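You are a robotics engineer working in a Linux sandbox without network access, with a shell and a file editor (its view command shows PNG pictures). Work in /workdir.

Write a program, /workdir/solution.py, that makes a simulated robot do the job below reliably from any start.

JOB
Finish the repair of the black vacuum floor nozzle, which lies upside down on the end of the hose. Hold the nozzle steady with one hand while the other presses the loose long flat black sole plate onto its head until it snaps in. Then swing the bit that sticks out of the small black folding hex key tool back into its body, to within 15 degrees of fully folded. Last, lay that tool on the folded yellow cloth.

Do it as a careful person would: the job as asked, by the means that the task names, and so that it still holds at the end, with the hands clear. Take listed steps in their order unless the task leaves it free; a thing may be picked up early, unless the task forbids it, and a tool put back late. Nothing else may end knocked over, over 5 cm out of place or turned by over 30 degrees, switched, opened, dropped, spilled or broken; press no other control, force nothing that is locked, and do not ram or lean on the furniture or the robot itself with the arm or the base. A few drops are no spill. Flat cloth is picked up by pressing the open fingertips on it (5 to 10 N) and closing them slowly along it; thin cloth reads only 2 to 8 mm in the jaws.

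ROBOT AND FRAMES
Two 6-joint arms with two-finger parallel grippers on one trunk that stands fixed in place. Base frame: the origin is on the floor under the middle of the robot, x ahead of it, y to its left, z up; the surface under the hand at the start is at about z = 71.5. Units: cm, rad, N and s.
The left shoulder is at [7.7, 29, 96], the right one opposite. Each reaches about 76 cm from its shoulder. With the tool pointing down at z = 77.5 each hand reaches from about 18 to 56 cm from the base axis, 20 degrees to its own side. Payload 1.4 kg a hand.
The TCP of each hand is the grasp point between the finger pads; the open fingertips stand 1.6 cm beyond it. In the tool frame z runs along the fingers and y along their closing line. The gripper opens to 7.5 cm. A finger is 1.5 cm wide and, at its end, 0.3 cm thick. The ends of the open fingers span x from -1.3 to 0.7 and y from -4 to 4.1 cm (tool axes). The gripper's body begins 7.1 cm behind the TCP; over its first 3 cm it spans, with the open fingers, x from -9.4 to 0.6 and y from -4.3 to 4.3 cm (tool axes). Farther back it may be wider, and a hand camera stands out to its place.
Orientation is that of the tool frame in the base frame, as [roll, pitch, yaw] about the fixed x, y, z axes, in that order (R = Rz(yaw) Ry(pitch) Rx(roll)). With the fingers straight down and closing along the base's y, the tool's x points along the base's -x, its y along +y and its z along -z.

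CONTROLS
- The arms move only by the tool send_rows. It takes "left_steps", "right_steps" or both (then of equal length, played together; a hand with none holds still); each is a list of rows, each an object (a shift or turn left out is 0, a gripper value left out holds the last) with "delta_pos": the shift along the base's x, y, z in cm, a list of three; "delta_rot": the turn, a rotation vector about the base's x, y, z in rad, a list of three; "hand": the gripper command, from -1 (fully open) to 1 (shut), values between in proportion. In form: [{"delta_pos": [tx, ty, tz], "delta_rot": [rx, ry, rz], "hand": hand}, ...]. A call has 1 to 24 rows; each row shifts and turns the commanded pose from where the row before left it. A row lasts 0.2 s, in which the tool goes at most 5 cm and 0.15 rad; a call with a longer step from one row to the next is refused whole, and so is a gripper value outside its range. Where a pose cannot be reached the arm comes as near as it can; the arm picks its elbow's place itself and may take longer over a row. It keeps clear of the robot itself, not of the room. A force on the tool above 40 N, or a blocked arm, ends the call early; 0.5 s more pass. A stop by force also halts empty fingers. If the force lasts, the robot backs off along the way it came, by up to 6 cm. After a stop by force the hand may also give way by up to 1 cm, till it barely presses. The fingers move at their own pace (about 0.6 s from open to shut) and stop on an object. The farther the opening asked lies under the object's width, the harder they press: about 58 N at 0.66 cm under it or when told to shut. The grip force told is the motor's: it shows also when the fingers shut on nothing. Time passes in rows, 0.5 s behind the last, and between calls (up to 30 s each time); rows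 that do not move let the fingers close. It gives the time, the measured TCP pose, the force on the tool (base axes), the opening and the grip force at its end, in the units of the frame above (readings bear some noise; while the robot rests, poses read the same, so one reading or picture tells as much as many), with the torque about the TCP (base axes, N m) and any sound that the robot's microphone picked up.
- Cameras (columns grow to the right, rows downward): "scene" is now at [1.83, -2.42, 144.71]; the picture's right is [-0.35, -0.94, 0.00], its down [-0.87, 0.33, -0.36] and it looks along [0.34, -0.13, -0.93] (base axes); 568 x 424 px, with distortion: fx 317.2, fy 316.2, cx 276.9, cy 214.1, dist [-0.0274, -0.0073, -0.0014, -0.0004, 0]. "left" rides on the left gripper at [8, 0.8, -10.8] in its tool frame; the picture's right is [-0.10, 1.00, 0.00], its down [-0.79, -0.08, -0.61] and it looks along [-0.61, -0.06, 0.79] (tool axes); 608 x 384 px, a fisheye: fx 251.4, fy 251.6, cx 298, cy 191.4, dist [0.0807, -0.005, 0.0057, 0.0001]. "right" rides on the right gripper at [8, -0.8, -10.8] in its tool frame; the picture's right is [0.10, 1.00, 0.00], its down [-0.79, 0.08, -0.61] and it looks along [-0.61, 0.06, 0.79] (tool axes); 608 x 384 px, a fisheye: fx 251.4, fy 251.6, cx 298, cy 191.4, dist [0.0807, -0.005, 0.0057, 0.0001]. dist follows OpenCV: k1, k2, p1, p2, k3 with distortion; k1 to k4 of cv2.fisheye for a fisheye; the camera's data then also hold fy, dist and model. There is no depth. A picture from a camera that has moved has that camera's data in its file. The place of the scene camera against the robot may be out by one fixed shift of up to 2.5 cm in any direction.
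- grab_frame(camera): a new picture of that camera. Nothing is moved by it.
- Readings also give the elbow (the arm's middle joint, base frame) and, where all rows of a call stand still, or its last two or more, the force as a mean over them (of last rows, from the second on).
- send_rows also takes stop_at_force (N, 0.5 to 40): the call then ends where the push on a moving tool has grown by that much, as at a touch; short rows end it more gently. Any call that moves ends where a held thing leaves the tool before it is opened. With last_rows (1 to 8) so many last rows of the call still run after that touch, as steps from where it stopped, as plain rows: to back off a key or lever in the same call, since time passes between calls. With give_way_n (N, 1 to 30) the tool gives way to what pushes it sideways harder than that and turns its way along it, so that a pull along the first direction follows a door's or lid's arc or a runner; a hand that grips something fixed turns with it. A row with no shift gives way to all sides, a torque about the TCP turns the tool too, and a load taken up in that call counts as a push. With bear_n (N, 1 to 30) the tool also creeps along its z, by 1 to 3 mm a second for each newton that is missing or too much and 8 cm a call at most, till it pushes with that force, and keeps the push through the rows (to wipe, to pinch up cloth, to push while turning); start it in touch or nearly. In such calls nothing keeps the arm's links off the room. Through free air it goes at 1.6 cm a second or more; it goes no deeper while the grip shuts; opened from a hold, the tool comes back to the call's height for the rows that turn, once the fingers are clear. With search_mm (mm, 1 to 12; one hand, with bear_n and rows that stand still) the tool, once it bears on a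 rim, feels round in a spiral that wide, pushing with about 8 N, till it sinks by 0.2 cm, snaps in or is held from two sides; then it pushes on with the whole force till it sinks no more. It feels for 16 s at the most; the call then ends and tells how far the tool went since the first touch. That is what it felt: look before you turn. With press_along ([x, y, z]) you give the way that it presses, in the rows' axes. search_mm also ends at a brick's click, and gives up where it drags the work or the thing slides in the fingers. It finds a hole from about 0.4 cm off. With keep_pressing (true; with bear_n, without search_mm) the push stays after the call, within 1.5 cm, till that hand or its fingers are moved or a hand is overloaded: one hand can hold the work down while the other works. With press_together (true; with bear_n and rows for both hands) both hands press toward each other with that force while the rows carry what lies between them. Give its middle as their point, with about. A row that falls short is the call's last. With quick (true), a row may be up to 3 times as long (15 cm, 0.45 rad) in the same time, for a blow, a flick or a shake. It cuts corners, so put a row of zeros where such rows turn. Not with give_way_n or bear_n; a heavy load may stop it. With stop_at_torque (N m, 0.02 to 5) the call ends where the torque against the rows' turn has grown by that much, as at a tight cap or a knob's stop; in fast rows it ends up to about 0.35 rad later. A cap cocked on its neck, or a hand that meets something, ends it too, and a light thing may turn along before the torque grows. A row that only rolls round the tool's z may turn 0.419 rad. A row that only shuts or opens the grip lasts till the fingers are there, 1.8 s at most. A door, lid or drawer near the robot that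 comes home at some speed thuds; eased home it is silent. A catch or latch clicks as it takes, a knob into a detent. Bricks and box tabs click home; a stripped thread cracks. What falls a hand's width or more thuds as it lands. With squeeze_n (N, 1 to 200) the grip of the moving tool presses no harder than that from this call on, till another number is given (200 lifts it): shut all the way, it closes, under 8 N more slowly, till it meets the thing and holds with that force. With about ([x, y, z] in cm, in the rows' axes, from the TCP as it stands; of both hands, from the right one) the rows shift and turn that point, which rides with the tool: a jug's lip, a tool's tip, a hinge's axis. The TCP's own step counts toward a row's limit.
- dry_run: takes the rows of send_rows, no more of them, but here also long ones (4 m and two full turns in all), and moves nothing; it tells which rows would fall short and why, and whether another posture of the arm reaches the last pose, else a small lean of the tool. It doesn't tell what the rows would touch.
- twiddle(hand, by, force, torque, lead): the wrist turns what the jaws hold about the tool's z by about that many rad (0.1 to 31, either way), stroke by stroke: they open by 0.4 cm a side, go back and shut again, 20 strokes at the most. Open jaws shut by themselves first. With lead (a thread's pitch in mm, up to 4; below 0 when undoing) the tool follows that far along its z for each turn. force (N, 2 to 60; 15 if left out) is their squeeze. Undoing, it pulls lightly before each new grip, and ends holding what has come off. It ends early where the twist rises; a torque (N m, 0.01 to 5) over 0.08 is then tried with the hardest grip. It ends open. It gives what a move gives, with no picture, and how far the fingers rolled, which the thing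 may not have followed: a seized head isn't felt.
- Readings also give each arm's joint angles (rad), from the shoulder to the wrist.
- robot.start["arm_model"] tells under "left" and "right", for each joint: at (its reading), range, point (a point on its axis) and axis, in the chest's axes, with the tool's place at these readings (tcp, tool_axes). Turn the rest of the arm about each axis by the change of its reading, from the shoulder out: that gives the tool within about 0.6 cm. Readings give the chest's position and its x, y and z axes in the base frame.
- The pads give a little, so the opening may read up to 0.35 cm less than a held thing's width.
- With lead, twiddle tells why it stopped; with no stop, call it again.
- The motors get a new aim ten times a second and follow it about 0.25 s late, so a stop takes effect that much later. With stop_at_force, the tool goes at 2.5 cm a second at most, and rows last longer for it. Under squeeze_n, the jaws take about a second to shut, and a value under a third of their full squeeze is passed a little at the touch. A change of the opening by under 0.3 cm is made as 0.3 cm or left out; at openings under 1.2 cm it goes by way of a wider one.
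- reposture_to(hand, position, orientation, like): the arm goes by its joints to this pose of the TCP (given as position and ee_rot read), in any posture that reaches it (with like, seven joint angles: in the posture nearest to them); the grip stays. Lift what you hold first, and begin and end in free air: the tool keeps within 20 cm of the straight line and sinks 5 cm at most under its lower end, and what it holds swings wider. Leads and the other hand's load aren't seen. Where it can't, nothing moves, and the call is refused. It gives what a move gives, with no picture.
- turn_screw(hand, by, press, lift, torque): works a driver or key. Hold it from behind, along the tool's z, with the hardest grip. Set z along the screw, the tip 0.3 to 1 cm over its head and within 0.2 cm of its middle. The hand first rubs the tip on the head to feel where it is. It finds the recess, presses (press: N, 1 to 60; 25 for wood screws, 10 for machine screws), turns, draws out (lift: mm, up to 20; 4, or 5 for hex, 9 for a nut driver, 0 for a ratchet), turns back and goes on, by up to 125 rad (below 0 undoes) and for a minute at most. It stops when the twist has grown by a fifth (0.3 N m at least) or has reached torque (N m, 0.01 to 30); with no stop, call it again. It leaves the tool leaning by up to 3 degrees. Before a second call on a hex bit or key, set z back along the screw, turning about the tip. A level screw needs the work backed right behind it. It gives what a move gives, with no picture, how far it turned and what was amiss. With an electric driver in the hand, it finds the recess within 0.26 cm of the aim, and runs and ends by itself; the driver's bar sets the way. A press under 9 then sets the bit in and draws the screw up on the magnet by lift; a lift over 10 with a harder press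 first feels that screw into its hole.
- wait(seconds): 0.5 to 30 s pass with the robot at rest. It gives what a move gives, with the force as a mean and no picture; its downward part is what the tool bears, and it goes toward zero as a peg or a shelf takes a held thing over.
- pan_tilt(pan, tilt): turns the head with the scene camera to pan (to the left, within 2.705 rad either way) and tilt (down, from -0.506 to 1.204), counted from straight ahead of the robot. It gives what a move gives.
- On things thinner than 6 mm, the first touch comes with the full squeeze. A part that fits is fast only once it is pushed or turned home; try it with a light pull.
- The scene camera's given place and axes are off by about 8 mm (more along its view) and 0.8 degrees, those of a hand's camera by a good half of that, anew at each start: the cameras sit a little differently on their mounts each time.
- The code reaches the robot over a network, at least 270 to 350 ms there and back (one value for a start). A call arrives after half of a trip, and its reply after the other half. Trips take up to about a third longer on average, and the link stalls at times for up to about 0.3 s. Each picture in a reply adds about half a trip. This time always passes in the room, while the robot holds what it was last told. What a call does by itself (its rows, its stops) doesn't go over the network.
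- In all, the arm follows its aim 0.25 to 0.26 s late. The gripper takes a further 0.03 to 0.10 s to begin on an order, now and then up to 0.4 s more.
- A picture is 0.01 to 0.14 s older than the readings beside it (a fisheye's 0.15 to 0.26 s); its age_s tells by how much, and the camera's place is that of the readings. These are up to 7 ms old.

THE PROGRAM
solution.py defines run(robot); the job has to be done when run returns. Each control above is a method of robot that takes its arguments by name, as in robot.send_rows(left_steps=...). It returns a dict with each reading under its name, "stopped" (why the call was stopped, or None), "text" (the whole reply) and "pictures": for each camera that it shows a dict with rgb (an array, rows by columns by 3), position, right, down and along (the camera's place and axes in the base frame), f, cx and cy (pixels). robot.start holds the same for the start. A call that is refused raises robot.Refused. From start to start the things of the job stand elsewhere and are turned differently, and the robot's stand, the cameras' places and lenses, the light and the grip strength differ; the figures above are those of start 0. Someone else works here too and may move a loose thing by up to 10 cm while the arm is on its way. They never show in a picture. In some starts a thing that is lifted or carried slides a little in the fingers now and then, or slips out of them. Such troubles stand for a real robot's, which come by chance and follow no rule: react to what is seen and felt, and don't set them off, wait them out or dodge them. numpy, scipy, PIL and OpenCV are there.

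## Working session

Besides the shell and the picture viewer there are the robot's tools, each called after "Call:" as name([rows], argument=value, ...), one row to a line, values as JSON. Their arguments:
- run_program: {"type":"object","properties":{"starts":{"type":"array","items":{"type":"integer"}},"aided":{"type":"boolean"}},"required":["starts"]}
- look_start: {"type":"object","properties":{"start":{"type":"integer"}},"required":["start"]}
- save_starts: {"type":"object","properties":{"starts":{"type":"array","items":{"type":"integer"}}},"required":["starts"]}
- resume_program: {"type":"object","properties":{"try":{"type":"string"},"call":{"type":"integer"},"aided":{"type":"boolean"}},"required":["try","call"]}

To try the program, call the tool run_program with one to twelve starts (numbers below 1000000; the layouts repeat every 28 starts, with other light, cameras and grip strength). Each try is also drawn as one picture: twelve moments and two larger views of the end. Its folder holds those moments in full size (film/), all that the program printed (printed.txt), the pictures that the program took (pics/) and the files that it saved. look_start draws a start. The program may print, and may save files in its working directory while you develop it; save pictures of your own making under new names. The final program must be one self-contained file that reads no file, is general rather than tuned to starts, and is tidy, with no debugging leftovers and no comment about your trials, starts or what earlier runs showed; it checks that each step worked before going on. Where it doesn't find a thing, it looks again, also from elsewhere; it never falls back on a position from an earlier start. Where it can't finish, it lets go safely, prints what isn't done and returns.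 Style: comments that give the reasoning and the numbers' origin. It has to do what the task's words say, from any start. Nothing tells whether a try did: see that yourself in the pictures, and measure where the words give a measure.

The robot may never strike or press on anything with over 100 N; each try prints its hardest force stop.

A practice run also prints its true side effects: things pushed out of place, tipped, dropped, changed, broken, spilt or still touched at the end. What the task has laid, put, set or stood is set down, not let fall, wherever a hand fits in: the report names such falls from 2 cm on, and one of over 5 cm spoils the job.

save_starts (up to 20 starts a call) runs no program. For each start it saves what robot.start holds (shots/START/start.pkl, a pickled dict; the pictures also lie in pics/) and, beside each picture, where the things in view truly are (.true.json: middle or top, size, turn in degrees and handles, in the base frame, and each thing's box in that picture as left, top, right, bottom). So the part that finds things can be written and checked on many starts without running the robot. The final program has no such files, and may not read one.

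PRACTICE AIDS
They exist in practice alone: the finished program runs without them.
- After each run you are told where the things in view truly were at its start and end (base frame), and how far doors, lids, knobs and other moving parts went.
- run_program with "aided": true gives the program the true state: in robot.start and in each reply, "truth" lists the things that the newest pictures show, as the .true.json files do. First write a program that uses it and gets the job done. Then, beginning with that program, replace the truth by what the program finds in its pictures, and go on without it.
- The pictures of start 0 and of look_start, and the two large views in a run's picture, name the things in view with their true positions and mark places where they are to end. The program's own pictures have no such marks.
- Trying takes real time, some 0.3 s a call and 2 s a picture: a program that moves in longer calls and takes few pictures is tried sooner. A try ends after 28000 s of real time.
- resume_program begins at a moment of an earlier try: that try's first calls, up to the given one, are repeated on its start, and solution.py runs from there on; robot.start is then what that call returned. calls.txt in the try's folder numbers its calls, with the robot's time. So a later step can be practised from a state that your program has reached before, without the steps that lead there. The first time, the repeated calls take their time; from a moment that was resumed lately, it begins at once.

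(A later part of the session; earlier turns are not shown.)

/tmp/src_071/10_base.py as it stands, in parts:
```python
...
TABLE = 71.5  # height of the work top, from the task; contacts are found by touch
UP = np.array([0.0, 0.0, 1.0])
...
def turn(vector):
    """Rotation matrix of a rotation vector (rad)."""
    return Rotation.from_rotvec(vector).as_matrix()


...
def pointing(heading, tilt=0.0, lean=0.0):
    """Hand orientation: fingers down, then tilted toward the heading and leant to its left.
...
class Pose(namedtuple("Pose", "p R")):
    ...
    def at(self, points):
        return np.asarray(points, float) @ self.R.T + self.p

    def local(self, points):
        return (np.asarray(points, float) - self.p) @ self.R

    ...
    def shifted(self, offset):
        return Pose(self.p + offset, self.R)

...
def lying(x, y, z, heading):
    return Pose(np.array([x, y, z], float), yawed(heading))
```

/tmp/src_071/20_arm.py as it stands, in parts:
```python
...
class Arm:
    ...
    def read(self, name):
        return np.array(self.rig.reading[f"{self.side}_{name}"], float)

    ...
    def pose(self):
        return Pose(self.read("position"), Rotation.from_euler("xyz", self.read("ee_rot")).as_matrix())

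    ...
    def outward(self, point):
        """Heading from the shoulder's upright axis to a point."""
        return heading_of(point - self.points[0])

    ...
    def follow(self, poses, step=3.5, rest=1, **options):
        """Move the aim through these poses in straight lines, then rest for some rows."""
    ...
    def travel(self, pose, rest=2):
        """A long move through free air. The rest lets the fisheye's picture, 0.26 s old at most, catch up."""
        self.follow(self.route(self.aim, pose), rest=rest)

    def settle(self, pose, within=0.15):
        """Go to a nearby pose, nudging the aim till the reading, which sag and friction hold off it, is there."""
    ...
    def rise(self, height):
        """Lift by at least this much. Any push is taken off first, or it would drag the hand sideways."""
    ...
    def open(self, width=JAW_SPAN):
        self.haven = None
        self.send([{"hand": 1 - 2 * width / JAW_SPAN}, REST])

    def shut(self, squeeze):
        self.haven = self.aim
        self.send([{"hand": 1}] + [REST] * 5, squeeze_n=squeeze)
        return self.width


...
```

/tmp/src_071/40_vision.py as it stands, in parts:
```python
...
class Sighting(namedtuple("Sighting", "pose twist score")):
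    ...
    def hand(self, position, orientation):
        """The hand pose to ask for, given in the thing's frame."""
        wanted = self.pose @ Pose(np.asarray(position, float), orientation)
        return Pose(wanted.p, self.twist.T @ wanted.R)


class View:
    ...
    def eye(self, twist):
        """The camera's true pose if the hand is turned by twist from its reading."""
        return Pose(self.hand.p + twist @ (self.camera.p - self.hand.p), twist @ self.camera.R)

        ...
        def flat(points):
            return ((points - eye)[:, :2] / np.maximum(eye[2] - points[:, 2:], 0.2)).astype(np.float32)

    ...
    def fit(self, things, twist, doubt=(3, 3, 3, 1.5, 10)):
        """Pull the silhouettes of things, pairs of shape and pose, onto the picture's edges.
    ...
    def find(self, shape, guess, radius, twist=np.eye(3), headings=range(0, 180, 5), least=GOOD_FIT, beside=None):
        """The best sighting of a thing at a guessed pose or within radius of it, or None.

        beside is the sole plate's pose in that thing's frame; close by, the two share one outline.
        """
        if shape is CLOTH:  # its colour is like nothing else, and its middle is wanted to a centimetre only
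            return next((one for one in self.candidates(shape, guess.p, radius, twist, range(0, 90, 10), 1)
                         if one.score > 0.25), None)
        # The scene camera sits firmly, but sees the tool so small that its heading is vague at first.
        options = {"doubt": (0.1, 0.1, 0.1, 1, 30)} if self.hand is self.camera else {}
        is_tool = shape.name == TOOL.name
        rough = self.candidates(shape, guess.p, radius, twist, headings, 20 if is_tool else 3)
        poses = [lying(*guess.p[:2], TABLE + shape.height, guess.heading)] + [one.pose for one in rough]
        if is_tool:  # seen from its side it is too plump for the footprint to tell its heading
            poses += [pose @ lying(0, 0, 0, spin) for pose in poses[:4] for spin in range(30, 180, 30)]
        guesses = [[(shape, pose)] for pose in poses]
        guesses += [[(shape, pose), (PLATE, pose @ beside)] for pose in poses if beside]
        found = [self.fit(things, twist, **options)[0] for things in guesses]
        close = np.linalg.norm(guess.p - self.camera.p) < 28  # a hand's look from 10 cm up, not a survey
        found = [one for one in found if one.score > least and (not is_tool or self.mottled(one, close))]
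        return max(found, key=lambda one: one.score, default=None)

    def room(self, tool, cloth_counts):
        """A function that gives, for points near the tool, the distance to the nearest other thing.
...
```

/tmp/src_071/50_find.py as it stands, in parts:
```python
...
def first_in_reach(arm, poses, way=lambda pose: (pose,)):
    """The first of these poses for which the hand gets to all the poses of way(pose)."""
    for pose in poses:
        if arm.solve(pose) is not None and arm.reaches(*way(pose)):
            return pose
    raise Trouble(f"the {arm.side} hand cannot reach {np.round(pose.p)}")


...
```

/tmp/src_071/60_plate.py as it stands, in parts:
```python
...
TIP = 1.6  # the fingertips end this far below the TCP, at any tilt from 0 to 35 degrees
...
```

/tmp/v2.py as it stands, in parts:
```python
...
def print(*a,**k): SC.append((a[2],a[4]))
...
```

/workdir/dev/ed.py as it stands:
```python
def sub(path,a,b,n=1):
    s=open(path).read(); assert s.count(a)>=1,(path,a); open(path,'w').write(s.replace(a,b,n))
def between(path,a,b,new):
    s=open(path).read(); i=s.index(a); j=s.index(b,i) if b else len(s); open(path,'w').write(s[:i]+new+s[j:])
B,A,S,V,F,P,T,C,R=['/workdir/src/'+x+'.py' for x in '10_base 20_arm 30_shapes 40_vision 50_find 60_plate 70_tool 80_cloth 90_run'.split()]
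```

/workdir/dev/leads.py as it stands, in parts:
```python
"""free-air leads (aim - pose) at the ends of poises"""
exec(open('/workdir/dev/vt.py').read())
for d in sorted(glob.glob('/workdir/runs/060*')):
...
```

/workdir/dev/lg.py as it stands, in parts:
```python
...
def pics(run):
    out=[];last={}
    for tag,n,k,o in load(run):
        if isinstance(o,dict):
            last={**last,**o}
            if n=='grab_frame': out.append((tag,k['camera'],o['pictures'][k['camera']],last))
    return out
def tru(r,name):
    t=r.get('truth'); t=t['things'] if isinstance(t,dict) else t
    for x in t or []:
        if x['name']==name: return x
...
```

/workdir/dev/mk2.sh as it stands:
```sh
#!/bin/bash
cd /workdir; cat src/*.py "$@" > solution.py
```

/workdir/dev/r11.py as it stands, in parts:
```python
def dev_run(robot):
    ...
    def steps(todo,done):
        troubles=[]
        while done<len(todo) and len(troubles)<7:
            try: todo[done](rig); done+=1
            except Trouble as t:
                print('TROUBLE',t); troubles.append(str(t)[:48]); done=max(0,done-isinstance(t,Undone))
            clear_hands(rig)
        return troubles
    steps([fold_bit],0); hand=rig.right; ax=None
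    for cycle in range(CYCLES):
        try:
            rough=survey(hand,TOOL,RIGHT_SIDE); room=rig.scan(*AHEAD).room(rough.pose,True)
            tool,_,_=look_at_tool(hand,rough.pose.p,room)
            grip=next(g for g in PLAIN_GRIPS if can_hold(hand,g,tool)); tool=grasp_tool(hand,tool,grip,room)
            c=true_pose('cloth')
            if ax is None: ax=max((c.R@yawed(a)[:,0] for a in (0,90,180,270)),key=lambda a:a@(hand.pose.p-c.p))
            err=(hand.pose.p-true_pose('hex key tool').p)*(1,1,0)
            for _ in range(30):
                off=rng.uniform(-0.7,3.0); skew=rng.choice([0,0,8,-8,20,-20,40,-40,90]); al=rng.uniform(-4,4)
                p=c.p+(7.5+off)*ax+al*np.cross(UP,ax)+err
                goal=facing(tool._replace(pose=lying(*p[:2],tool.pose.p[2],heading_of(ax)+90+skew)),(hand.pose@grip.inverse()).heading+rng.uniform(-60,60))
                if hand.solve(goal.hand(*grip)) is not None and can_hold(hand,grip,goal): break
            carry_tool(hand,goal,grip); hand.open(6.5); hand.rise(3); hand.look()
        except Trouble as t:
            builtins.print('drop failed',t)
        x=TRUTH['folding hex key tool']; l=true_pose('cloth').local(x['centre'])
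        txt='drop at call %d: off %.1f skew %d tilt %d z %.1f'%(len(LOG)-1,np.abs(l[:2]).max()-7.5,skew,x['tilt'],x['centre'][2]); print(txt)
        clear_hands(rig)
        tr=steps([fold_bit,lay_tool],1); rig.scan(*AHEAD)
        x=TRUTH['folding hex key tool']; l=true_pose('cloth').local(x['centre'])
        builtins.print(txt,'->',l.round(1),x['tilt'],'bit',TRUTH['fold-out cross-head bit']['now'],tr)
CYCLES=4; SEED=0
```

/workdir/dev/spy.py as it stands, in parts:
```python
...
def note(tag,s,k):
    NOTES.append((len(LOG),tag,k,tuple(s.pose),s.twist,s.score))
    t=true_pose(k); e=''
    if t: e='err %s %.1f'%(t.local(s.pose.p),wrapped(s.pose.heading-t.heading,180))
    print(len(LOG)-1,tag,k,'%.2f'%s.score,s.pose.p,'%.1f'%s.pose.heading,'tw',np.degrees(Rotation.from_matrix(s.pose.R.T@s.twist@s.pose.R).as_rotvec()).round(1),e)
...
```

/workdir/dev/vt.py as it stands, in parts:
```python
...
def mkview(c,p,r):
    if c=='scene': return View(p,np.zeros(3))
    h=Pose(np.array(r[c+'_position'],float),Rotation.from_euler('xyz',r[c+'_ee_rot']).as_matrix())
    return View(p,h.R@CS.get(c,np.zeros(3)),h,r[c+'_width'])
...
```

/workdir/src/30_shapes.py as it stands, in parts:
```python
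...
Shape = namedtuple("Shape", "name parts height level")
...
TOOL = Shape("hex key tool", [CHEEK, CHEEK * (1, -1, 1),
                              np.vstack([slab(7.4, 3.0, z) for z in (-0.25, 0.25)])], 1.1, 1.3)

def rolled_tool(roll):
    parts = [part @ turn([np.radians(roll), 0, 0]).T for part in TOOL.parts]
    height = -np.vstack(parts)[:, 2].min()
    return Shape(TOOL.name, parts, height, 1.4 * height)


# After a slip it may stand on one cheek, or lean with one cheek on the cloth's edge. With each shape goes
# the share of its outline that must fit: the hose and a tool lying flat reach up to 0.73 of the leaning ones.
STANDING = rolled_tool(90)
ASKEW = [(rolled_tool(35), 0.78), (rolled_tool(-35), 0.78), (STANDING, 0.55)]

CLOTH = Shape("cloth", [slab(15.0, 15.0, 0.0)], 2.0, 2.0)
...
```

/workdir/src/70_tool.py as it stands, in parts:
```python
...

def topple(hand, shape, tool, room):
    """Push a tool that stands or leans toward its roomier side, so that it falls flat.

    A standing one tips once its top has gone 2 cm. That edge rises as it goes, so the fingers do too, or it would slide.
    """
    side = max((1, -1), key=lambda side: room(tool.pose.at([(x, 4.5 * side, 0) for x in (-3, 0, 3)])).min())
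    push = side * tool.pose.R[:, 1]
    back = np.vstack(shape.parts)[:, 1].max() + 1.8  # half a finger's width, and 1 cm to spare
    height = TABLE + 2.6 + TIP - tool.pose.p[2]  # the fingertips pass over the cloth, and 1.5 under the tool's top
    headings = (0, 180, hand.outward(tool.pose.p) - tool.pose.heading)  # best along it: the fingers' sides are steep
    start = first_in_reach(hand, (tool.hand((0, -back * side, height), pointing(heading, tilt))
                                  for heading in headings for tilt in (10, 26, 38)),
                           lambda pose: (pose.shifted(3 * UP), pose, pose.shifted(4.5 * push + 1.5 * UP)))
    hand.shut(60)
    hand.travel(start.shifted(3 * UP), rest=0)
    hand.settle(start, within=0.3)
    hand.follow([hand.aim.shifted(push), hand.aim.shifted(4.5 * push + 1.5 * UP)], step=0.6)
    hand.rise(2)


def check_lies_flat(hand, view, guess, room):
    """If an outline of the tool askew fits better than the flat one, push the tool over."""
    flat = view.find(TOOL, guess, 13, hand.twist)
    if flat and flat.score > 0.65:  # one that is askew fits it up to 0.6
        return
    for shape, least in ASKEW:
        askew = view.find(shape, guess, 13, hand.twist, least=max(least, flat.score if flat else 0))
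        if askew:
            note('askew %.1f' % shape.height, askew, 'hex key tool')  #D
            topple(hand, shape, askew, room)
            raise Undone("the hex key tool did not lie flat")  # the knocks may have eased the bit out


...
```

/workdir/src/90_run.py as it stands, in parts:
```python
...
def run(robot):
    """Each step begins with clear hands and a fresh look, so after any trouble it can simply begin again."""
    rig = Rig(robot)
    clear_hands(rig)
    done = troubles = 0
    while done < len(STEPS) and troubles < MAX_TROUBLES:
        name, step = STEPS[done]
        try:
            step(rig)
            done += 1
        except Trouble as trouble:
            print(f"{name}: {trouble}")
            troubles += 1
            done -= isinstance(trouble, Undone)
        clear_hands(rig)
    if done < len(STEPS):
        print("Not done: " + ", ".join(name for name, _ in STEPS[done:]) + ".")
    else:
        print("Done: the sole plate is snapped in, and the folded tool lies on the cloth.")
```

```bash
cd /workdir; cat > /tmp/e.py <<'E'
exec(open('/workdir/dev/ed.py').read())
between(S,"def rolled_tool(","\nCLOTH",'''def tilted_tool(roll, pitch):
    parts = [part @ turn(np.radians([roll, pitch, 0])).T for part in TOOL.parts]
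    height = -np.vstack(parts)[:, 2].min()
    return Shape(TOOL.name, parts, height, 1.4 * height)


# After a slip it may stand on one cheek, or lean on the cloth's edge with a cheek or an end. With each shape
# goes the share of its outline that must fit: a tool that does not lean reaches 0.73 of the leaning ones.
STANDING = tilted_tool(90, 0)
ASKEW = [(tilted_tool(*tilt), 0.76) for tilt in ((35, 0), (-35, 0), (0, 18), (0, -18))] + [(STANDING, 0.55)]
''')
between(T,"def topple(","def check_lies_flat(",'''def topple(hand, shape, tool, room):
    """Push a tool that stands or leans toward its roomiest side, so that it falls flat.

    One that stands tips once its top has gone 2 cm. That edge rises on the way, so the fingers must rise too.
    """
    stands = shape is STANDING
    frame = max((tool.pose @ lying(0, 0, 0, spin) for spin in range(0, 360, 180 if stands else 30)),
                key=lambda frame: room(frame.at([(x, 4.5, 0) for x in (-3, 0, 3)])).min())  # the push goes along y
    behind = frame.local(tool.pose.at(np.vstack(shape.parts)))[:, 1].min() - 1.8  # half a finger, and 1 cm to spare
    height = TABLE + 2.6 + TIP - frame.p[2]  # the fingertips pass over the cloth, and over the tool once it lies flat
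    stroke = frame.R @ (0, 1.7 - behind, 1.5 * stands)
    headings = (0, 180, hand.outward(frame.p) - frame.heading)  # best across the push: the fingers' sides are steep
    start = first_in_reach(hand, (tool._replace(pose=frame).hand((0, behind, height), pointing(heading, tilt))
                                  for heading in headings for tilt in (10, 26, 38)),
                           lambda pose: (pose.shifted(3 * UP), pose, pose.shifted(stroke)))
    hand.shut(60)
    hand.travel(start.shifted(3 * UP), rest=0)
    hand.settle(start, within=0.3)
    hand.follow([hand.aim.shifted(frame.R[:, 1]), hand.aim.shifted(stroke)], step=0.6)
    hand.rise(3)


''')
sub(T,"note('askew %.1f' % shape.height, askew","note('askew %d' % [s is shape for s, _ in ASKEW].index(True), askew")
sub(V,'''        options = {"doubt": (0.1, 0.1, 0.1, 1, 30)} if self.hand is self.camera else {}
''','''        # A twist about the upright cannot be told from a new thing's heading, and would only drift.
        doubt = (0.1, 0.1, 0.1, 1, 30) if self.hand is self.camera else (3, 3, 0.1, 1.5, 10)
''')
sub(V,"self.fit(things, twist, **options)[0]","self.fit(things, twist, doubt)[0]")
sub(V,"for pose in poses[:4] for spin","for pose in poses[:7] for spin")
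sub(R,'''            done -= isinstance(trouble, Undone)
''','''            done -= isinstance(trouble, Undone)
            rig.left.twist = rig.right.twist = np.eye(3)  # a false sighting may be behind the trouble
''')
sub('/workdir/dev/r11.py',"done=max(0,done-isinstance(t,Undone))","done=max(0,done-isinstance(t,Undone)); rig.right.twist=np.eye(3)")
sub('/workdir/dev/r11.py',"off=rng.uniform(-0.7,3.0); skew=rng.choice([0,0,8,-8,20,-20,40,-40,90])","off=rng.uniform(0,3.0); skew=rng.choice([0,8,-8,20,-20,40,-40,60,-60,90,90])")
sub('/workdir/dev/r11.py',"CYCLES=4; SEED=0","CYCLES=3; SEED=1")
E
python3 /tmp/e.py && grep -n "doubt = \|poses\[:7\]" src/40_vision.py; cat > /tmp/t5.py <<'E'
exec(open('/workdir/dev/vt.py').read())
from multiprocessing import Pool
SH=[TOOL]+[s for s,_ in ASKEW]
def job(run):
    out=[]; seen=set()
    for t,c,p,r in pics(run):
        if not t.startswith('look_at_tool'): continue
        tt=tru(r,'folding hex key tool')
        if not tt or (tuple(np.round(tt['centre'])),tt['tilt']) in seen: continue
        seen.add((tuple(np.round(tt['centre'])),tt['tilt']))
        v=mkview(c,p,r); g=lying(*tt['centre'],0)
        f=v.find(TOOL,g,13,least=0.3)
        if tt['tilt']<5 and f and f.score>0.65: out.append('flat %.2f'%f.score); continue
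        res=[f]+[v.find(s,g,13,least=0.3) for s in SH[1:]]
        out.append('\n%s %d %.1f '%(run,tt['tilt'],tt['centre'][2])+'  '.join('%.2f/%.1f'%(x.score,np.linalg.norm((x.pose.p-tt['centre'])[:2])) if x else 'None' for x in res)+'\n')
    return out
with Pool(2) as P:
    for o in P.imap(job,sys.argv[1:]):
        print(' '.join(o))
E
time python3 /tmp/t5.py 072_start71002 072_start71016 072_start71019 072_start71015 | grep -v '^ *$'
```

```text
230:        doubt = (0.1, 0.1, 0.1, 1, 30) if self.hand is self.camera else (3, 3, 0.1, 1.5, 10)
235:            poses += [pose @ lying(0, 0, 0, spin) for pose in poses[:7] for spin in range(30, 180, 30)]
flat 0.84 flat 0.85 
072_start71002 35 73.6 0.36/2.3  0.88/0.1  0.54/4.1  0.42/2.8  0.36/1.8  0.46/1.4
 flat 0.74 flat 0.79 flat 0.72 flat 0.83 flat 0.77 
072_start71002 35 73.6 0.50/1.4  0.84/0.3  0.83/0.3  0.58/2.8  0.58/2.8  0.52/0.8
 flat 0.81 
072_start71002 34 73.6 0.65/2.3  0.86/0.3  0.85/0.3  0.62/2.9  0.62/2.9  0.51/1.2
072_start71002 25 73.5 0.64/1.6  0.72/0.5  0.68/0.5  0.55/1.6  0.56/1.7  0.58/1.1
flat 0.73 flat 0.76 
072_start71016 18 73.5 0.37/2.2  0.67/6.1  0.69/5.7  0.64/1.5  0.67/1.6  0.49/0.9
 flat 0.85 
072_start71016 35 73.6 0.61/2.6  0.77/0.9  0.77/0.9  0.62/2.8  0.64/2.6  0.52/1.4
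072_start71016 1 72.6 0.60/1.4  0.57/2.1  0.55/2.2  0.52/2.3  0.55/2.4  0.40/3.3
 flat 0.76 flat 0.85 flat 0.75
flat 0.81 flat 0.86 flat 0.91 flat 0.67 
072_start71019 35 73.6 0.45/1.0  0.87/0.3  0.87/0.4  0.50/2.7  0.37/1.9  0.61/1.1
072_start71019 35 73.6 0.44/1.1  0.85/0.2  0.84/0.1  0.44/2.6  0.33/4.0  0.55/1.2
072_start71019 30 73.5 0.57/1.1  0.88/0.8  0.87/0.7  0.62/2.2  0.62/2.3  0.60/1.0
072_start71019 21 73.3 0.76/0.6  0.64/0.4  0.64/0.4  0.64/0.2  0.65/0.2  0.61/2.0
 flat 0.88 flat 0.70 
072_start71019 90 73.5 0.56/4.8  0.39/1.2  0.39/1.0  0.39/1.7  0.40/1.8  0.90/0.4
072_start71019 179 72.6 0.88/0.9  0.72/0.2  0.72/1.3  0.70/1.4  0.70/1.4  0.55/1.0
072_start71019 179 74.6 0.64/0.7  0.61/0.9  0.61/0.9  0.73/0.3  0.49/1.6  0.43/0.2
flat 0.73 flat 0.84 
072_start71015 35 73.6 0.41/1.0  0.88/0.6  0.89/0.7  0.38/2.0  0.38/1.9  0.49/2.0
 flat 0.85 flat 0.79 
072_start71015 32 73.5 0.41/1.1  0.84/0.4  0.57/3.9  0.38/1.8  0.38/2.2  0.66/2.0
 flat 0.86 flat 0.81 
072_start71015 35 73.6 0.45/1.0  0.86/0.7  0.86/0.7  0.37/1.6  0.38/1.9  0.69/2.7
072_start71015 21 73.3 0.60/2.3  0.57/0.7  0.58/1.5  0.67/2.0  0.54/1.8  0.68/1.2
 flat 0.88 flat 0.78 
072_start71015 32 73.5 0.47/1.1  0.84/0.3  0.83/0.2  0.61/3.5  0.60/3.3  0.54/0.8
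 flat 0.93 flat 0.78
real	1m13.872s
user	2m22.827s
sys	0m0.473s
```

```bash
cd /workdir; cat > /tmp/e.py <<'E'
exec(open('/workdir/dev/ed.py').read())
between(S,"def tilted_tool(","\nCLOTH",'''def rolled_tool(roll):
    parts = [part @ turn([np.radians(roll), 0, 0]).T for part in TOOL.parts]
    height = -np.vstack(parts)[:, 2].min()
    return Shape(TOOL.name, parts, height, 1.4 * height)


# After a slip it may stand on one cheek, or lean with one cheek on the cloth's edge. With each shape goes
# the share of its outline that must fit: a tool that does not lean reaches 0.73 of the leaning ones.
STANDING = rolled_tool(90)
ASKEW = [(rolled_tool(35), 0.75), (rolled_tool(-35), 0.75), (STANDING, 0.55)]
''')
sub(T,"if flat and flat.score > 0.65:  # one that is askew fits it up to 0.6","if flat and flat.score > 0.7:  # one that is askew fits it up to 0.65")
E
python3 /tmp/e.py && dev/mk2.sh dev/spy.py dev/r11.py && python3 -c "import solution; print(len(solution.ASKEW), solution.CYCLES)"
```

```text
3 3
```

Call:
run_program(starts=[71002,71016,71019,71017,71010,71013], aided=true)

```text
start 71002: the program ran to its end; ended at 655 s after 436 calls; force stops 0; side effects: none; picture: runs/073_start71002/film.png
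truly, at the start (base frame, cm): vacuum floor nozzle middle [41.7, -1.5, 73.5], turned 105.0 degrees; nozzle head middle [50.2, 2.9, 72.8], turned to 0.0 degrees (shut -14.0, open 14.0); fold-out cross-head bit middle [53.1, -14.3, 72.5], turned to 178.0 degrees (shut 0.0, open 180.0); folding hex key tool middle [50.6, -18.9, 72.6], turned -26.0 degrees; folded cleaning cloth middle [36.1, -27.6, 72.5], turned -135.0 degrees; vacuum hose handle middle [27.3, -13.0, 73.4], turned 105.0 degrees; six millimetre hex key middle [50.3, -21.1, 72.7], turned to 0.0 degrees (shut 0.0, open 180.0); far nozzle wheel middle [47.9, -4.0, 74.4], turned to 0.0 degrees (shut 0.0, open 360.0); near nozzle wheel middle [42.9, 3.4, 74.4], turned to 0.0 degrees (shut 0.0, open 360.0); steel parts dish middle [40.7, -44.2, 72.3], turned -131.0 degrees; black hand vacuum plug middle [67.5, -32.2, 73.4], turned 110.0 degrees; nozzle sole plate middle [59.5, 11.4, 72.0], turned -135.0 degrees
truly, at the end (base frame, cm): vacuum floor nozzle middle [41.7, -1.5, 73.5], turned 105.0 degrees; nozzle head middle [50.2, 2.9, 72.8], turned to 0.0 degrees (shut -14.0, open 14.0); fold-out cross-head bit middle [33.3, -30.9, 74.6], turned to -0.0 degrees (shut 0.0, open 180.0); folding hex key tool middle [34.7, -30.7, 74.6], turned -93.0 degrees; folded cleaning cloth middle [34.4, -29.8, 72.5], turned -131.0 degrees; three millimetre hex key middle [32.5, -31.6, 74.6], turned to -0.0 degrees (shut 0.0, open 180.0); two millimetre hex key middle [32.6, -29.7, 74.6], turned to -0.0 degrees (shut 0.0, open 180.0); six millimetre hex key middle [36.8, -31.5, 74.5], turned to -0.0 degrees (shut 0.0, open 180.0); five millimetre hex key middle [36.8, -30.6, 74.5], turned to -0.0 degrees (shut 0.0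, open 180.0); four millimetre hex key middle [36.8, -29.9, 74.5], turned to -0.0 degrees (shut 0.0, open 180.0); steel parts dish middle [40.7, -44.2, 72.3], turned -131.0 degrees; vacuum hose handle middle [27.3, -13.0, 73.4], turned 105.0 degrees
truly, parts that move: nozzle head turns from -14 (shut) to 14 (open) degrees: 0 at the start, 0 to 0 on the way, 0 at the end; fold-out cross-head bit turns from 0 (shut) to 180 (open) degrees: 178 at the start, -0 to 180 on the way, -0 at the end; six millimetre hex key turns from 0 (shut) to 180 (open) degrees: 0 at the start, 0 to 1.2 on the way, -0 at the end; far nozzle wheel turns from 0 (shut) to 360 (open) degrees: 0 at the start, 0 to 0 on the way, 0 at the end; near nozzle wheel turns from 0 (shut) to 360 (open) degrees: 0 at the start, 0 to 0 on the way, 0 at the end; five millimetre hex key turns from 0 (shut) to 180 (open) degrees: 0 at the start, 0 to 0.6 on the way, -0 at the end; three millimetre hex key turns from 0 (shut) to 180 (open) degrees: 0 at the start, 0 to 0.1 on the way, -0 at the end; four millimetre hex key turns from 0 (shut) to 180 (open) degrees: 0 at the start, 0 to 0.2 on the way, -0 at the end
drop at call 100: off 4.0 skew 40 tilt 90 z 73.5 -> [0.6 0.6 1.1] 179 bit -0.0 ['the hex key tool did not lie flat']
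drop at call 216: off 1.8 skew 40 tilt 147 z 73.5 -> [1.5 0.4 1.1] 179 bit -0.0 ['the hex key tool did not lie flat']
drop at call 339: off 1.0 skew 20 tilt 145 z 73.6 -> [0.5 0.8 1.1] 179 bit -0.0 ['the hex key tool did not lie flat']

start 71016: the program ran to its end; ended at 855 s after 500 calls; force stops 0; side effects: none; picture: runs/073_start71016/film.png
truly, at the start (base frame, cm): vacuum floor nozzle middle [35.5, -1.5, 73.5], turned 150.0 degrees; nozzle head middle [38.4, 7.6, 72.8], turned to 0.0 degrees (shut -14.0, open 14.0); fold-out cross-head bit middle [51.8, -1.5, 72.5], turned to 178.0 degrees (shut 0.0, open 180.0); folding hex key tool middle [51.6, -6.8, 72.6], turned 0.0 degrees; folded cleaning cloth middle [50.0, -24.0, 72.5], turned -90.0 degrees; near nozzle wheel middle [32.9, 2.7, 74.4], turned to 0.0 degrees (shut 0.0, open 360.0); vacuum hose handle middle [33.4, -19.9, 73.4], turned 150.0 degrees; far nozzle wheel middle [41.7, 1.0, 74.4], turned to 0.0 degrees (shut 0.0, open 360.0); nozzle sole plate middle [39.0, 20.1, 72.0], turned -90.0 degrees; hand vacuum dust cup middle [50.4, 25.8, 76.8], turned -95.0 degrees; hand vacuum switch middle [58.9, 25.0, 86.4], turned to -11.0 degrees (shut -11.0, open 11.0); clear-handled screwdriver middle [46.8, 31.1, 72.0], turned -99.0 degrees; fan speed knob middle [53.0, 39.4, 97.5], turned to 0.0 degrees (shut 0.0, open 100.0); silver hand vacuum middle [66.7, 24.3, 79.7], turned -95.0 degrees; fan front grille middle [54.5, 45.2, 87.0], turned -91.0 degrees; black-handled paint brush middle [46.0, 43.7, 72.1], turned -89.0 degrees
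truly, at the end (base frame, cm): vacuum floor nozzle middle [35.5, -1.5, 73.5], turned 150.0 degrees; nozzle head middle [38.4, 7.6, 72.8], turned to 0.0 degrees (shut -14.0, open 14.0); fold-out cross-head bit middle [48.4, -26.3, 74.4], turned to 9.3 degrees (shut 0.0, open 180.0); folding hex key tool middle [49.8, -26.4, 74.6], turned 92.0 degrees; folded cleaning cloth middle [49.7, -26.6, 72.5], turned -91.0 degrees; fan speed knob middle [53.0, 39.4, 97.5], turned to 0.0 degrees (shut 0.0, open 100.0); fan front grille middle [54.5, 45.2, 87.0], turned -91.0 degrees; black dusting brush attachment middle [43.2, 49.9, 73.4], turned -86.0 degrees; clear-handled screwdriver middle [46.8, 31.1, 72.0], turned -99.0 degrees; vacuum hose handle middle [33.4, -19.9, 73.4], turned 150.0 degrees; black-handled paint brush middle [46.0, 43.7, 72.1], turned -89.0 degrees; fan rotor middle [58.7, 45.2, 87.0], turned to -0.0 degrees (shut 0.0, open 360.0); nozzle sole plate middle [39.0, 20.1, 72.0], turned -90.0 degrees; yellow desk fan middle [60.2, 45.1, 86.2], turned -91.0 degrees; hand vacuum dust cup middle [50.4, 25.8, 76.8], turned -95.0 degrees; hand vacuum switch middle [58.9, 25.0, 86.4], turned to -11.0 degrees (shut -11.0, open 11.0)
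truly, parts that move: nozzle head turns from -14 (shut) to 14 (open) degrees: 0 at the start, 0 to 0 on the way, 0 at the end; fold-out cross-head bit turns from 0 (shut) to 180 (open) degrees: 178 at the start, 9.2 to 180 on the way, 9.3 at the end; near nozzle wheel turns from 0 (shut) to 360 (open) degrees: 0 at the start, 0 to 0 on the way, 0 at the end; far nozzle wheel turns from 0 (shut) to 360 (open) degrees: 0 at the start, 0 to 0 on the way, 0 at the end; hand vacuum switch turns from -11 (shut) to 11 (open) degrees: -11 at the start, -11 to -11 on the way, -11 at the end; fan speed knob turns from 0 (shut) to 100 (open) degrees: 0 at the start, 0 to 0 on the way, 0 at the end; fan rotor turns from 0 (shut) to 360 (open) degrees: -0 at the start, -0 to -0 on the way, -0 at the end; four millimetre hex key turns from 0 (shut) to 180 (open) degrees: 0 at the start, 0 to 3 on the way, 3 at the end
drop at call 100: off 3.4 skew 90 tilt 15 z 73.4 -> [-0.6 -2.4  1.1] 1 bit 11.1 []
drop at call 175: off 1.9 skew -60 tilt 20 z 73.8 -> [-0.5  0.1  1.1] 1 bit 11.7 ['the hex key tool did not lie flat', 'the hex key tool did not lie flat', 'the hex key tool is no longer where the right ha', 'the hex key tool is no longer where the right ha', 'the hex key tool is no longer where the right ha']
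drop at call 368: off 2.4 skew -60 tilt 32 z 73.5 -> [-0.2  0.1  1.1] 1 bit 9.3 ['the right hand does not see the hex key tool nea', 'the right hand does not see the hex key tool nea', 'the right hand does not see the hex key tool nea', 'the hex key tool did not lie flat']

start 71019: the program ran to its end; ended at 653 s after 433 calls; force stops 0; side effects: none; picture: runs/073_start71019/film.png
truly, at the start (base frame, cm): vacuum floor nozzle middle [41.7, -1.5, 73.5], turned 105.0 degrees; nozzle head middle [50.2, 2.9, 72.8], turned to 0.0 degrees (shut -14.0, open 14.0); fold-out cross-head bit middle [58.8, -12.8, 72.5], turned to 178.0 degrees (shut 0.0, open 180.0); folding hex key tool middle [54.7, -16.0, 72.6], turned -50.0 degrees; folded cleaning cloth middle [36.1, -27.6, 72.5], turned -135.0 degrees; vacuum hose handle middle [27.3, -13.0, 73.4], turned 105.0 degrees; six millimetre hex key middle [53.5, -17.9, 72.7], turned to 0.0 degrees (shut 0.0, open 180.0); far nozzle wheel middle [47.9, -4.0, 74.4], turned to 0.0 degrees (shut 0.0, open 360.0); steel parts dish middle [40.7, -44.2, 72.3], turned -131.0 degrees; near nozzle wheel middle [42.9, 3.4, 74.4], turned to 0.0 degrees (shut 0.0, open 360.0); black hand vacuum plug middle [67.5, -32.2, 73.4], turned 110.0 degrees
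truly, at the end (base frame, cm): vacuum floor nozzle middle [41.7, -1.5, 73.5], turned 105.0 degrees; nozzle head middle [50.2, 2.9, 72.8], turned to 0.0 degrees (shut -14.0, open 14.0); fold-out cross-head bit middle [35.6, -30.1, 74.5], turned to 6.0 degrees (shut 0.0, open 180.0); folding hex key tool middle [36.9, -30.3, 74.6], turned 92.0 degrees; folded cleaning cloth middle [34.1, -30.1, 72.5], turned -135.0 degrees; two millimetre hex key middle [34.9, -31.2, 74.7], turned to 1.3 degrees (shut 0.0, open 180.0); three millimetre hex key middle [34.8, -29.4, 74.6], turned to 4.6 degrees (shut 0.0, open 180.0); six millimetre hex key middle [39.0, -29.6, 74.6], turned to 2.9 degrees (shut 0.0, open 180.0); steel parts dish middle [40.7, -44.2, 72.3], turned -131.0 degrees; vacuum hose handle middle [27.3, -13.0, 73.4], turned 105.0 degrees
truly, parts that move: nozzle head turns from -14 (shut) to 14 (open) degrees: 0 at the start, 0 to 0 on the way, 0 at the end; fold-out cross-head bit turns from 0 (shut) to 180 (open) degrees: 178 at the start, 5.9 to 180 on the way, 6 at the end; six millimetre hex key turns from 0 (shut) to 180 (open) degrees: 0 at the start, 0 to 2.9 on the way, 2.9 at the end; far nozzle wheel turns from 0 (shut) to 360 (open) degrees: 0 at the start, 0 to 0 on the way, 0 at the end; near nozzle wheel turns from 0 (shut) to 360 (open) degrees: 0 at the start, 0 to 0 on the way, 0 at the end; four millimetre hex key turns from 0 (shut) to 180 (open) degrees: 0 at the start, 0 to 2.1 on the way, 2.1 at the end; five millimetre hex key turns from 0 (shut) to 180 (open) degrees: 0 at the start, 0 to 1.7 on the way, 1.7 at the end; two millimetre hex key turns from 0 (shut) to 180 (open) degrees: 0 at the start, 0 to 1.3 on the way, 1.3 at the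 end
drop at call 102: off 0.8 skew 8 tilt 35 z 73.6 -> [ 0.3 -0.3  1.1] 1 bit 11.0 ['the hex key tool did not lie flat']
drop at call 219: off 1.0 skew -8 tilt 35 z 73.6 -> [ 0.8 -0.2  1.1] 1 bit 10.0 ['the hex key tool did not lie flat']
drop at call 335: off 0.8 skew -20 tilt 35 z 73.6 -> [-1.8  2.1  1.1] 1 bit 6.0 ['the hex key tool did not lie flat']

start 71017: the program ran to its end; ended at 1501 s after 862 calls; force stops 1, the hardest at 40 N; side effects: none; picture: runs/073_start71017/film.png
truly, at the start (base frame, cm): vacuum floor nozzle middle [45.2, 2.1, 73.5], turned 105.0 degrees; nozzle head middle [53.7, 6.5, 72.8], turned to 0.0 degrees (shut -14.0, open 14.0); folding hex key tool middle [62.5, -10.3, 72.6], turned -11.0 degrees; folded cleaning cloth middle [39.6, -24.0, 72.5], turned -135.0 degrees; near nozzle wheel middle [46.4, 6.9, 74.4], turned to 0.0 degrees (shut 0.0, open 360.0); vacuum hose handle middle [30.8, -9.4, 73.4], turned 105.0 degrees; plastic chip middle [15.2, -22.7, 71.6], turned -165.0 degrees; far nozzle wheel middle [51.4, -0.5, 74.4], turned to 0.0 degrees (shut 0.0, open 360.0); steel parts dish middle [44.2, -40.7, 72.3], turned -131.0 degrees; nozzle sole plate middle [63.0, 14.9, 72.0], turned -135.0 degrees
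truly, at the end (base frame, cm): vacuum floor nozzle middle [45.2, 2.1, 73.5], turned 105.0 degrees; nozzle head middle [53.7, 6.5, 72.8], turned to 0.0 degrees (shut -14.0, open 14.0); fold-out cross-head bit middle [45.8, -16.1, 72.4], turned to 7.7 degrees (shut 0.0, open 180.0); folding hex key tool middle [46.7, -17.1, 72.6], turned 52.0 degrees; folded cleaning cloth middle [38.4, -24.6, 72.5], turned -134.0 degrees; steel parts dish middle [44.2, -40.7, 72.3], turned -131.0 degrees; six millimetre hex key middle [48.7, -17.9, 72.5], turned to 4.4 degrees (shut 0.0, open 180.0); three millimetre hex key middle [45.6, -15.0, 72.6], turned to 3.7 degrees (shut 0.0, open 180.0); vacuum hose handle middle [30.8, -9.4, 73.4], turned 105.0 degrees
truly, parts that move: nozzle head turns from -14 (shut) to 14 (open) degrees: 0 at the start, 0 to 0 on the way, 0 at the end; near nozzle wheel turns from 0 (shut) to 360 (open) degrees: 0 at the start, 0 to 0 on the way, 0 at the end; far nozzle wheel turns from 0 (shut) to 360 (open) degrees: 0 at the start, 0 to 0 on the way, 0 at the end; fold-out cross-head bit turns from 0 (shut) to 180 (open) degrees: 178 at the start, -0 to 180 on the way, 7.7 at the end; fan speed knob turns from 0 (shut) to 100 (open) degrees: 0 at the start, 0 to 0 on the way, 0 at the end; six millimetre hex key turns from 0 (shut) to 180 (open) degrees: 0 at the start, 0 to 4.4 on the way, 4.4 at the end; five millimetre hex key turns from 0 (shut) to 180 (open) degrees: 0 at the start, 0 to 2.1 on the way, 1.5 at the end; four millimetre hex key turns from 0 (shut) to 180 (open) degrees: 0 at the start, 0 to 2.9 on the way, 1.1 at the end
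drop failed stopped in row 8 (right hand): the held thing left the tool; the commanded pose is now the measured one
drop at call 346: off 3.5 skew -60 tilt 18 z 73.4 -> [ 0.5 -0.5  1.1] 179 bit -0.0 ['stopped in row 7 (right hand): the force on the ', 'the hex key tool did not lie flat', 'stopped in row 2 (right hand): the held thing le']
drop at call 530: off 1.3 skew -20 tilt 145 z 73.6 -> [1.2 0.  1.1] 179 bit -0.0 ['the hex key tool did not lie flat', 'the hex key tool is no longer where the right ha']
drop at call 680: off 4.4 skew -40 tilt 90 z 73.5 -> [-11.2   0.8  -0.9] 1 bit 7.7 ['the hex key tool did not lie flat', 'the hex key tool did not lie flat', 'stopped in row 6 (right hand): the held thing le', 'stopped in row 6 (right hand): the held thing le', 'the hex key tool is no longer where the right ha', 'the hex key tool is no longer where the right ha', 'the hex key tool is no longer where the right ha']

start 71010: the program ran to its end; ended at 2001 s after 1135 calls; force stops 0; side effects: none; picture: runs/073_start71010/film.png
truly, at the start (base frame, cm): vacuum floor nozzle middle [48.8, -1.5, 73.5], turned 105.0 degrees; nozzle head middle [57.2, 2.9, 72.8], turned to 0.0 degrees (shut -14.0, open 14.0); folding hex key tool middle [61.7, -16.6, 72.6], turned -175.0 degrees; folded cleaning cloth middle [43.1, -27.6, 72.5], turned -135.0 degrees; near nozzle wheel middle [49.9, 3.4, 74.4], turned to 0.0 degrees (shut 0.0, open 360.0); vacuum hose handle middle [34.3, -13.0, 73.4], turned 105.0 degrees; far nozzle wheel middle [54.9, -4.0, 74.4], turned to 0.0 degrees (shut 0.0, open 360.0); nozzle sole plate middle [66.5, 11.4, 72.0], turned -135.0 degrees; steel parts dish middle [47.7, -44.2, 72.3], turned -131.0 degrees
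truly, at the end (base frame, cm): vacuum floor nozzle middle [48.8, -1.5, 73.5], turned 105.0 degrees; nozzle head middle [57.2, 2.9, 72.8], turned to 0.0 degrees (shut -14.0, open 14.0); fold-out cross-head bit middle [39.3, -29.8, 74.4], turned to 10.0 degrees (shut 0.0, open 180.0); folding hex key tool middle [40.6, -30.1, 74.6], turned 86.0 degrees; folded cleaning cloth middle [41.6, -30.1, 72.5], turned -131.0 degrees; three millimetre hex key middle [38.6, -29.0, 74.7], turned to 2.1 degrees (shut 0.0, open 180.0); six millimetre hex key middle [42.7, -29.7, 74.6], turned to 1.7 degrees (shut 0.0, open 180.0); steel parts dish middle [47.7, -44.2, 72.3], turned -131.0 degrees; vacuum hose handle middle [34.3, -13.0, 73.4], turned 105.0 degrees
truly, parts that move: nozzle head turns from -14 (shut) to 14 (open) degrees: 0 at the start, 0 to 0 on the way, 0 at the end; near nozzle wheel turns from 0 (shut) to 360 (open) degrees: 0 at the start, 0 to 0 on the way, 0 at the end; far nozzle wheel turns from 0 (shut) to 360 (open) degrees: 0 at the start, 0 to 0 on the way, 0 at the end; fold-out cross-head bit turns from 0 (shut) to 180 (open) degrees: 178 at the start, 9 to 178.1 on the way, 10 at the end; three millimetre hex key turns from 0 (shut) to 180 (open) degrees: 0 at the start, 0 to 2.1 on the way, 2.1 at the end; two millimetre hex key turns from 0 (shut) to 180 (open) degrees: 0 at the start, 0 to 3.2 on the way, 3.2 at the end; six millimetre hex key turns from 0 (shut) to 180 (open) degrees: 0 at the start, 0 to 1.7 on the way, 1.7 at the end; five millimetre hex key turns from 0 (shut) to 180 (open) degrees: 0 at the start, 0 to 2.2 on the way, 2.2 at the end
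drop at call 888: off 1.4 skew -60 tilt 23 z 73.9 -> [ 0.5 -0.2  1.1] 1 bit 12.3 ['the jaws read 4.4 cm on the hex key tool']
drop at call 1003: off 0.6 skew 20 tilt 35 z 73.6 -> [ 0.7 -0.2  1.1] 1 bit 10.0 ['the hex key tool did not lie flat']
drop failed the hex key tool has slid in the fingers
drop at call 1115: off -6.2 skew 8 tilt 2 z 75.1 -> [ 0.7 -0.8  1.1] 1 bit 10.0 []

start 71013: the program ran to its end; ended at 310 s after 165 calls; force stops 0; side effects: none; picture: runs/073_start71013/film.png
truly, at the start (base frame, cm): vacuum floor nozzle middle [45.2, 2.1, 73.5], turned 105.0 degrees; nozzle head middle [53.7, 6.5, 72.8], turned to 0.0 degrees (shut -14.0, open 14.0); folding hex key tool middle [56.2, -13.2, 72.6], turned -150.0 degrees; folded cleaning cloth middle [39.6, -24.0, 72.5], turned -135.0 degrees; vacuum hose handle middle [30.8, -9.4, 73.4], turned 105.0 degrees; steel parts dish middle [44.2, -40.7, 72.3], turned -131.0 degrees; six millimetre hex key middle [54.7, -11.7, 72.7], turned to 0.0 degrees (shut 0.0, open 180.0); five millimetre hex key middle [55.4, -11.3, 72.7], turned to 0.0 degrees (shut 0.0, open 180.0); four millimetre hex key middle [56.0, -11.0, 72.7], turned to 0.0 degrees (shut 0.0, open 180.0); far nozzle wheel middle [51.4, -0.5, 74.4], turned to 0.0 degrees (shut 0.0, open 360.0); near nozzle wheel middle [46.4, 6.9, 74.4], turned to 0.0 degrees (shut 0.0, open 360.0)
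truly, at the end (base frame, cm): vacuum floor nozzle middle [45.2, 2.1, 73.5], turned 105.0 degrees; nozzle head middle [53.7, 6.5, 72.8], turned to 0.0 degrees (shut -14.0, open 14.0); fold-out cross-head bit middle [58.7, -17.9, 72.5], turned to 177.9 degrees (shut 0.0, open 180.0); folding hex key tool middle [56.2, -13.2, 72.6], turned -150.0 degrees; folded cleaning cloth middle [39.6, -24.0, 72.5], turned -135.0 degrees; six millimetre hex key middle [54.7, -11.7, 72.7], turned to 0.1 degrees (shut 0.0, open 180.0); three millimetre hex key middle [56.5, -15.5, 72.6], turned to 0.1 degrees (shut 0.0, open 180.0); five millimetre hex key middle [55.5, -11.3, 72.7], turned to 0.1 degrees (shut 0.0, open 180.0); four millimetre hex key middle [56.0, -11.0, 72.7], turned to 0.1 degrees (shut 0.0, open 180.0); two millimetre hex key middle [58.1, -14.6, 72.6], turned to 0.1 degrees (shut 0.0, open 180.0); far nozzle wheel middle [51.4, -0.5, 74.4], turned to 0.0 degrees (shut 0.0, open 360.0); grit crumb middle [57.8, -27.0, 71.7], turned 153.0 degrees; grit crumb middle [55.8, -28.4, 71.8], turned 16.0 degrees; grit crumb middle [59.2, -28.7, 71.8], turned -118.0 degrees; grit crumb middle [54.5, -30.0, 71.7], turned -117.0 degrees; grit crumb middle [57.5, -30.7, 71.8], turned 5.0 degrees
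truly, parts that move: nozzle head turns from -14 (shut) to 14 (open) degrees: 0 at the start, 0 to 0 on the way, 0 at the end; six millimetre hex key turns from 0 (shut) to 180 (open) degrees: 0 at the start, 0 to 0.1 on the way, 0.1 at the end; five millimetre hex key turns from 0 (shut) to 180 (open) degrees: 0 at the start, 0 to 0.1 on the way, 0.1 at the end; four millimetre hex key turns from 0 (shut) to 180 (open) degrees: 0 at the start, 0 to 0.1 on the way, 0.1 at the end; far nozzle wheel turns from 0 (shut) to 360 (open) degrees: 0 at the start, 0 to 0 on the way, 0 at the end; near nozzle wheel turns from 0 (shut) to 360 (open) degrees: 0 at the start, 0 to 0 on the way, 0 at the end; fold-out cross-head bit turns from 0 (shut) to 180 (open) degrees: 178 at the start, 177.9 to 178 on the way, 177.9 at the end; three millimetre hex key turns from 0 (shut) to 180 (open) degrees: 0 at the start, 0 to 0.1 on the way, 0.1 at the end
Traceback (most recent call last):
  File "solution.py", line 1513, in run
    try: (globals().get('dev_run') or _run)(Spy(robot))
         ~~~~~~~~~~~~~~~~~~~~~~~~~~~~~~~~~~^^^^^^^^^^^^
  File "solution.py", line 1536, in dev_run
    grip=next(g for g in PLAIN_GRIPS if can_hold(hand,g,tool)); tool=grasp_tool(hand,tool,grip,room)
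StopIteration
```

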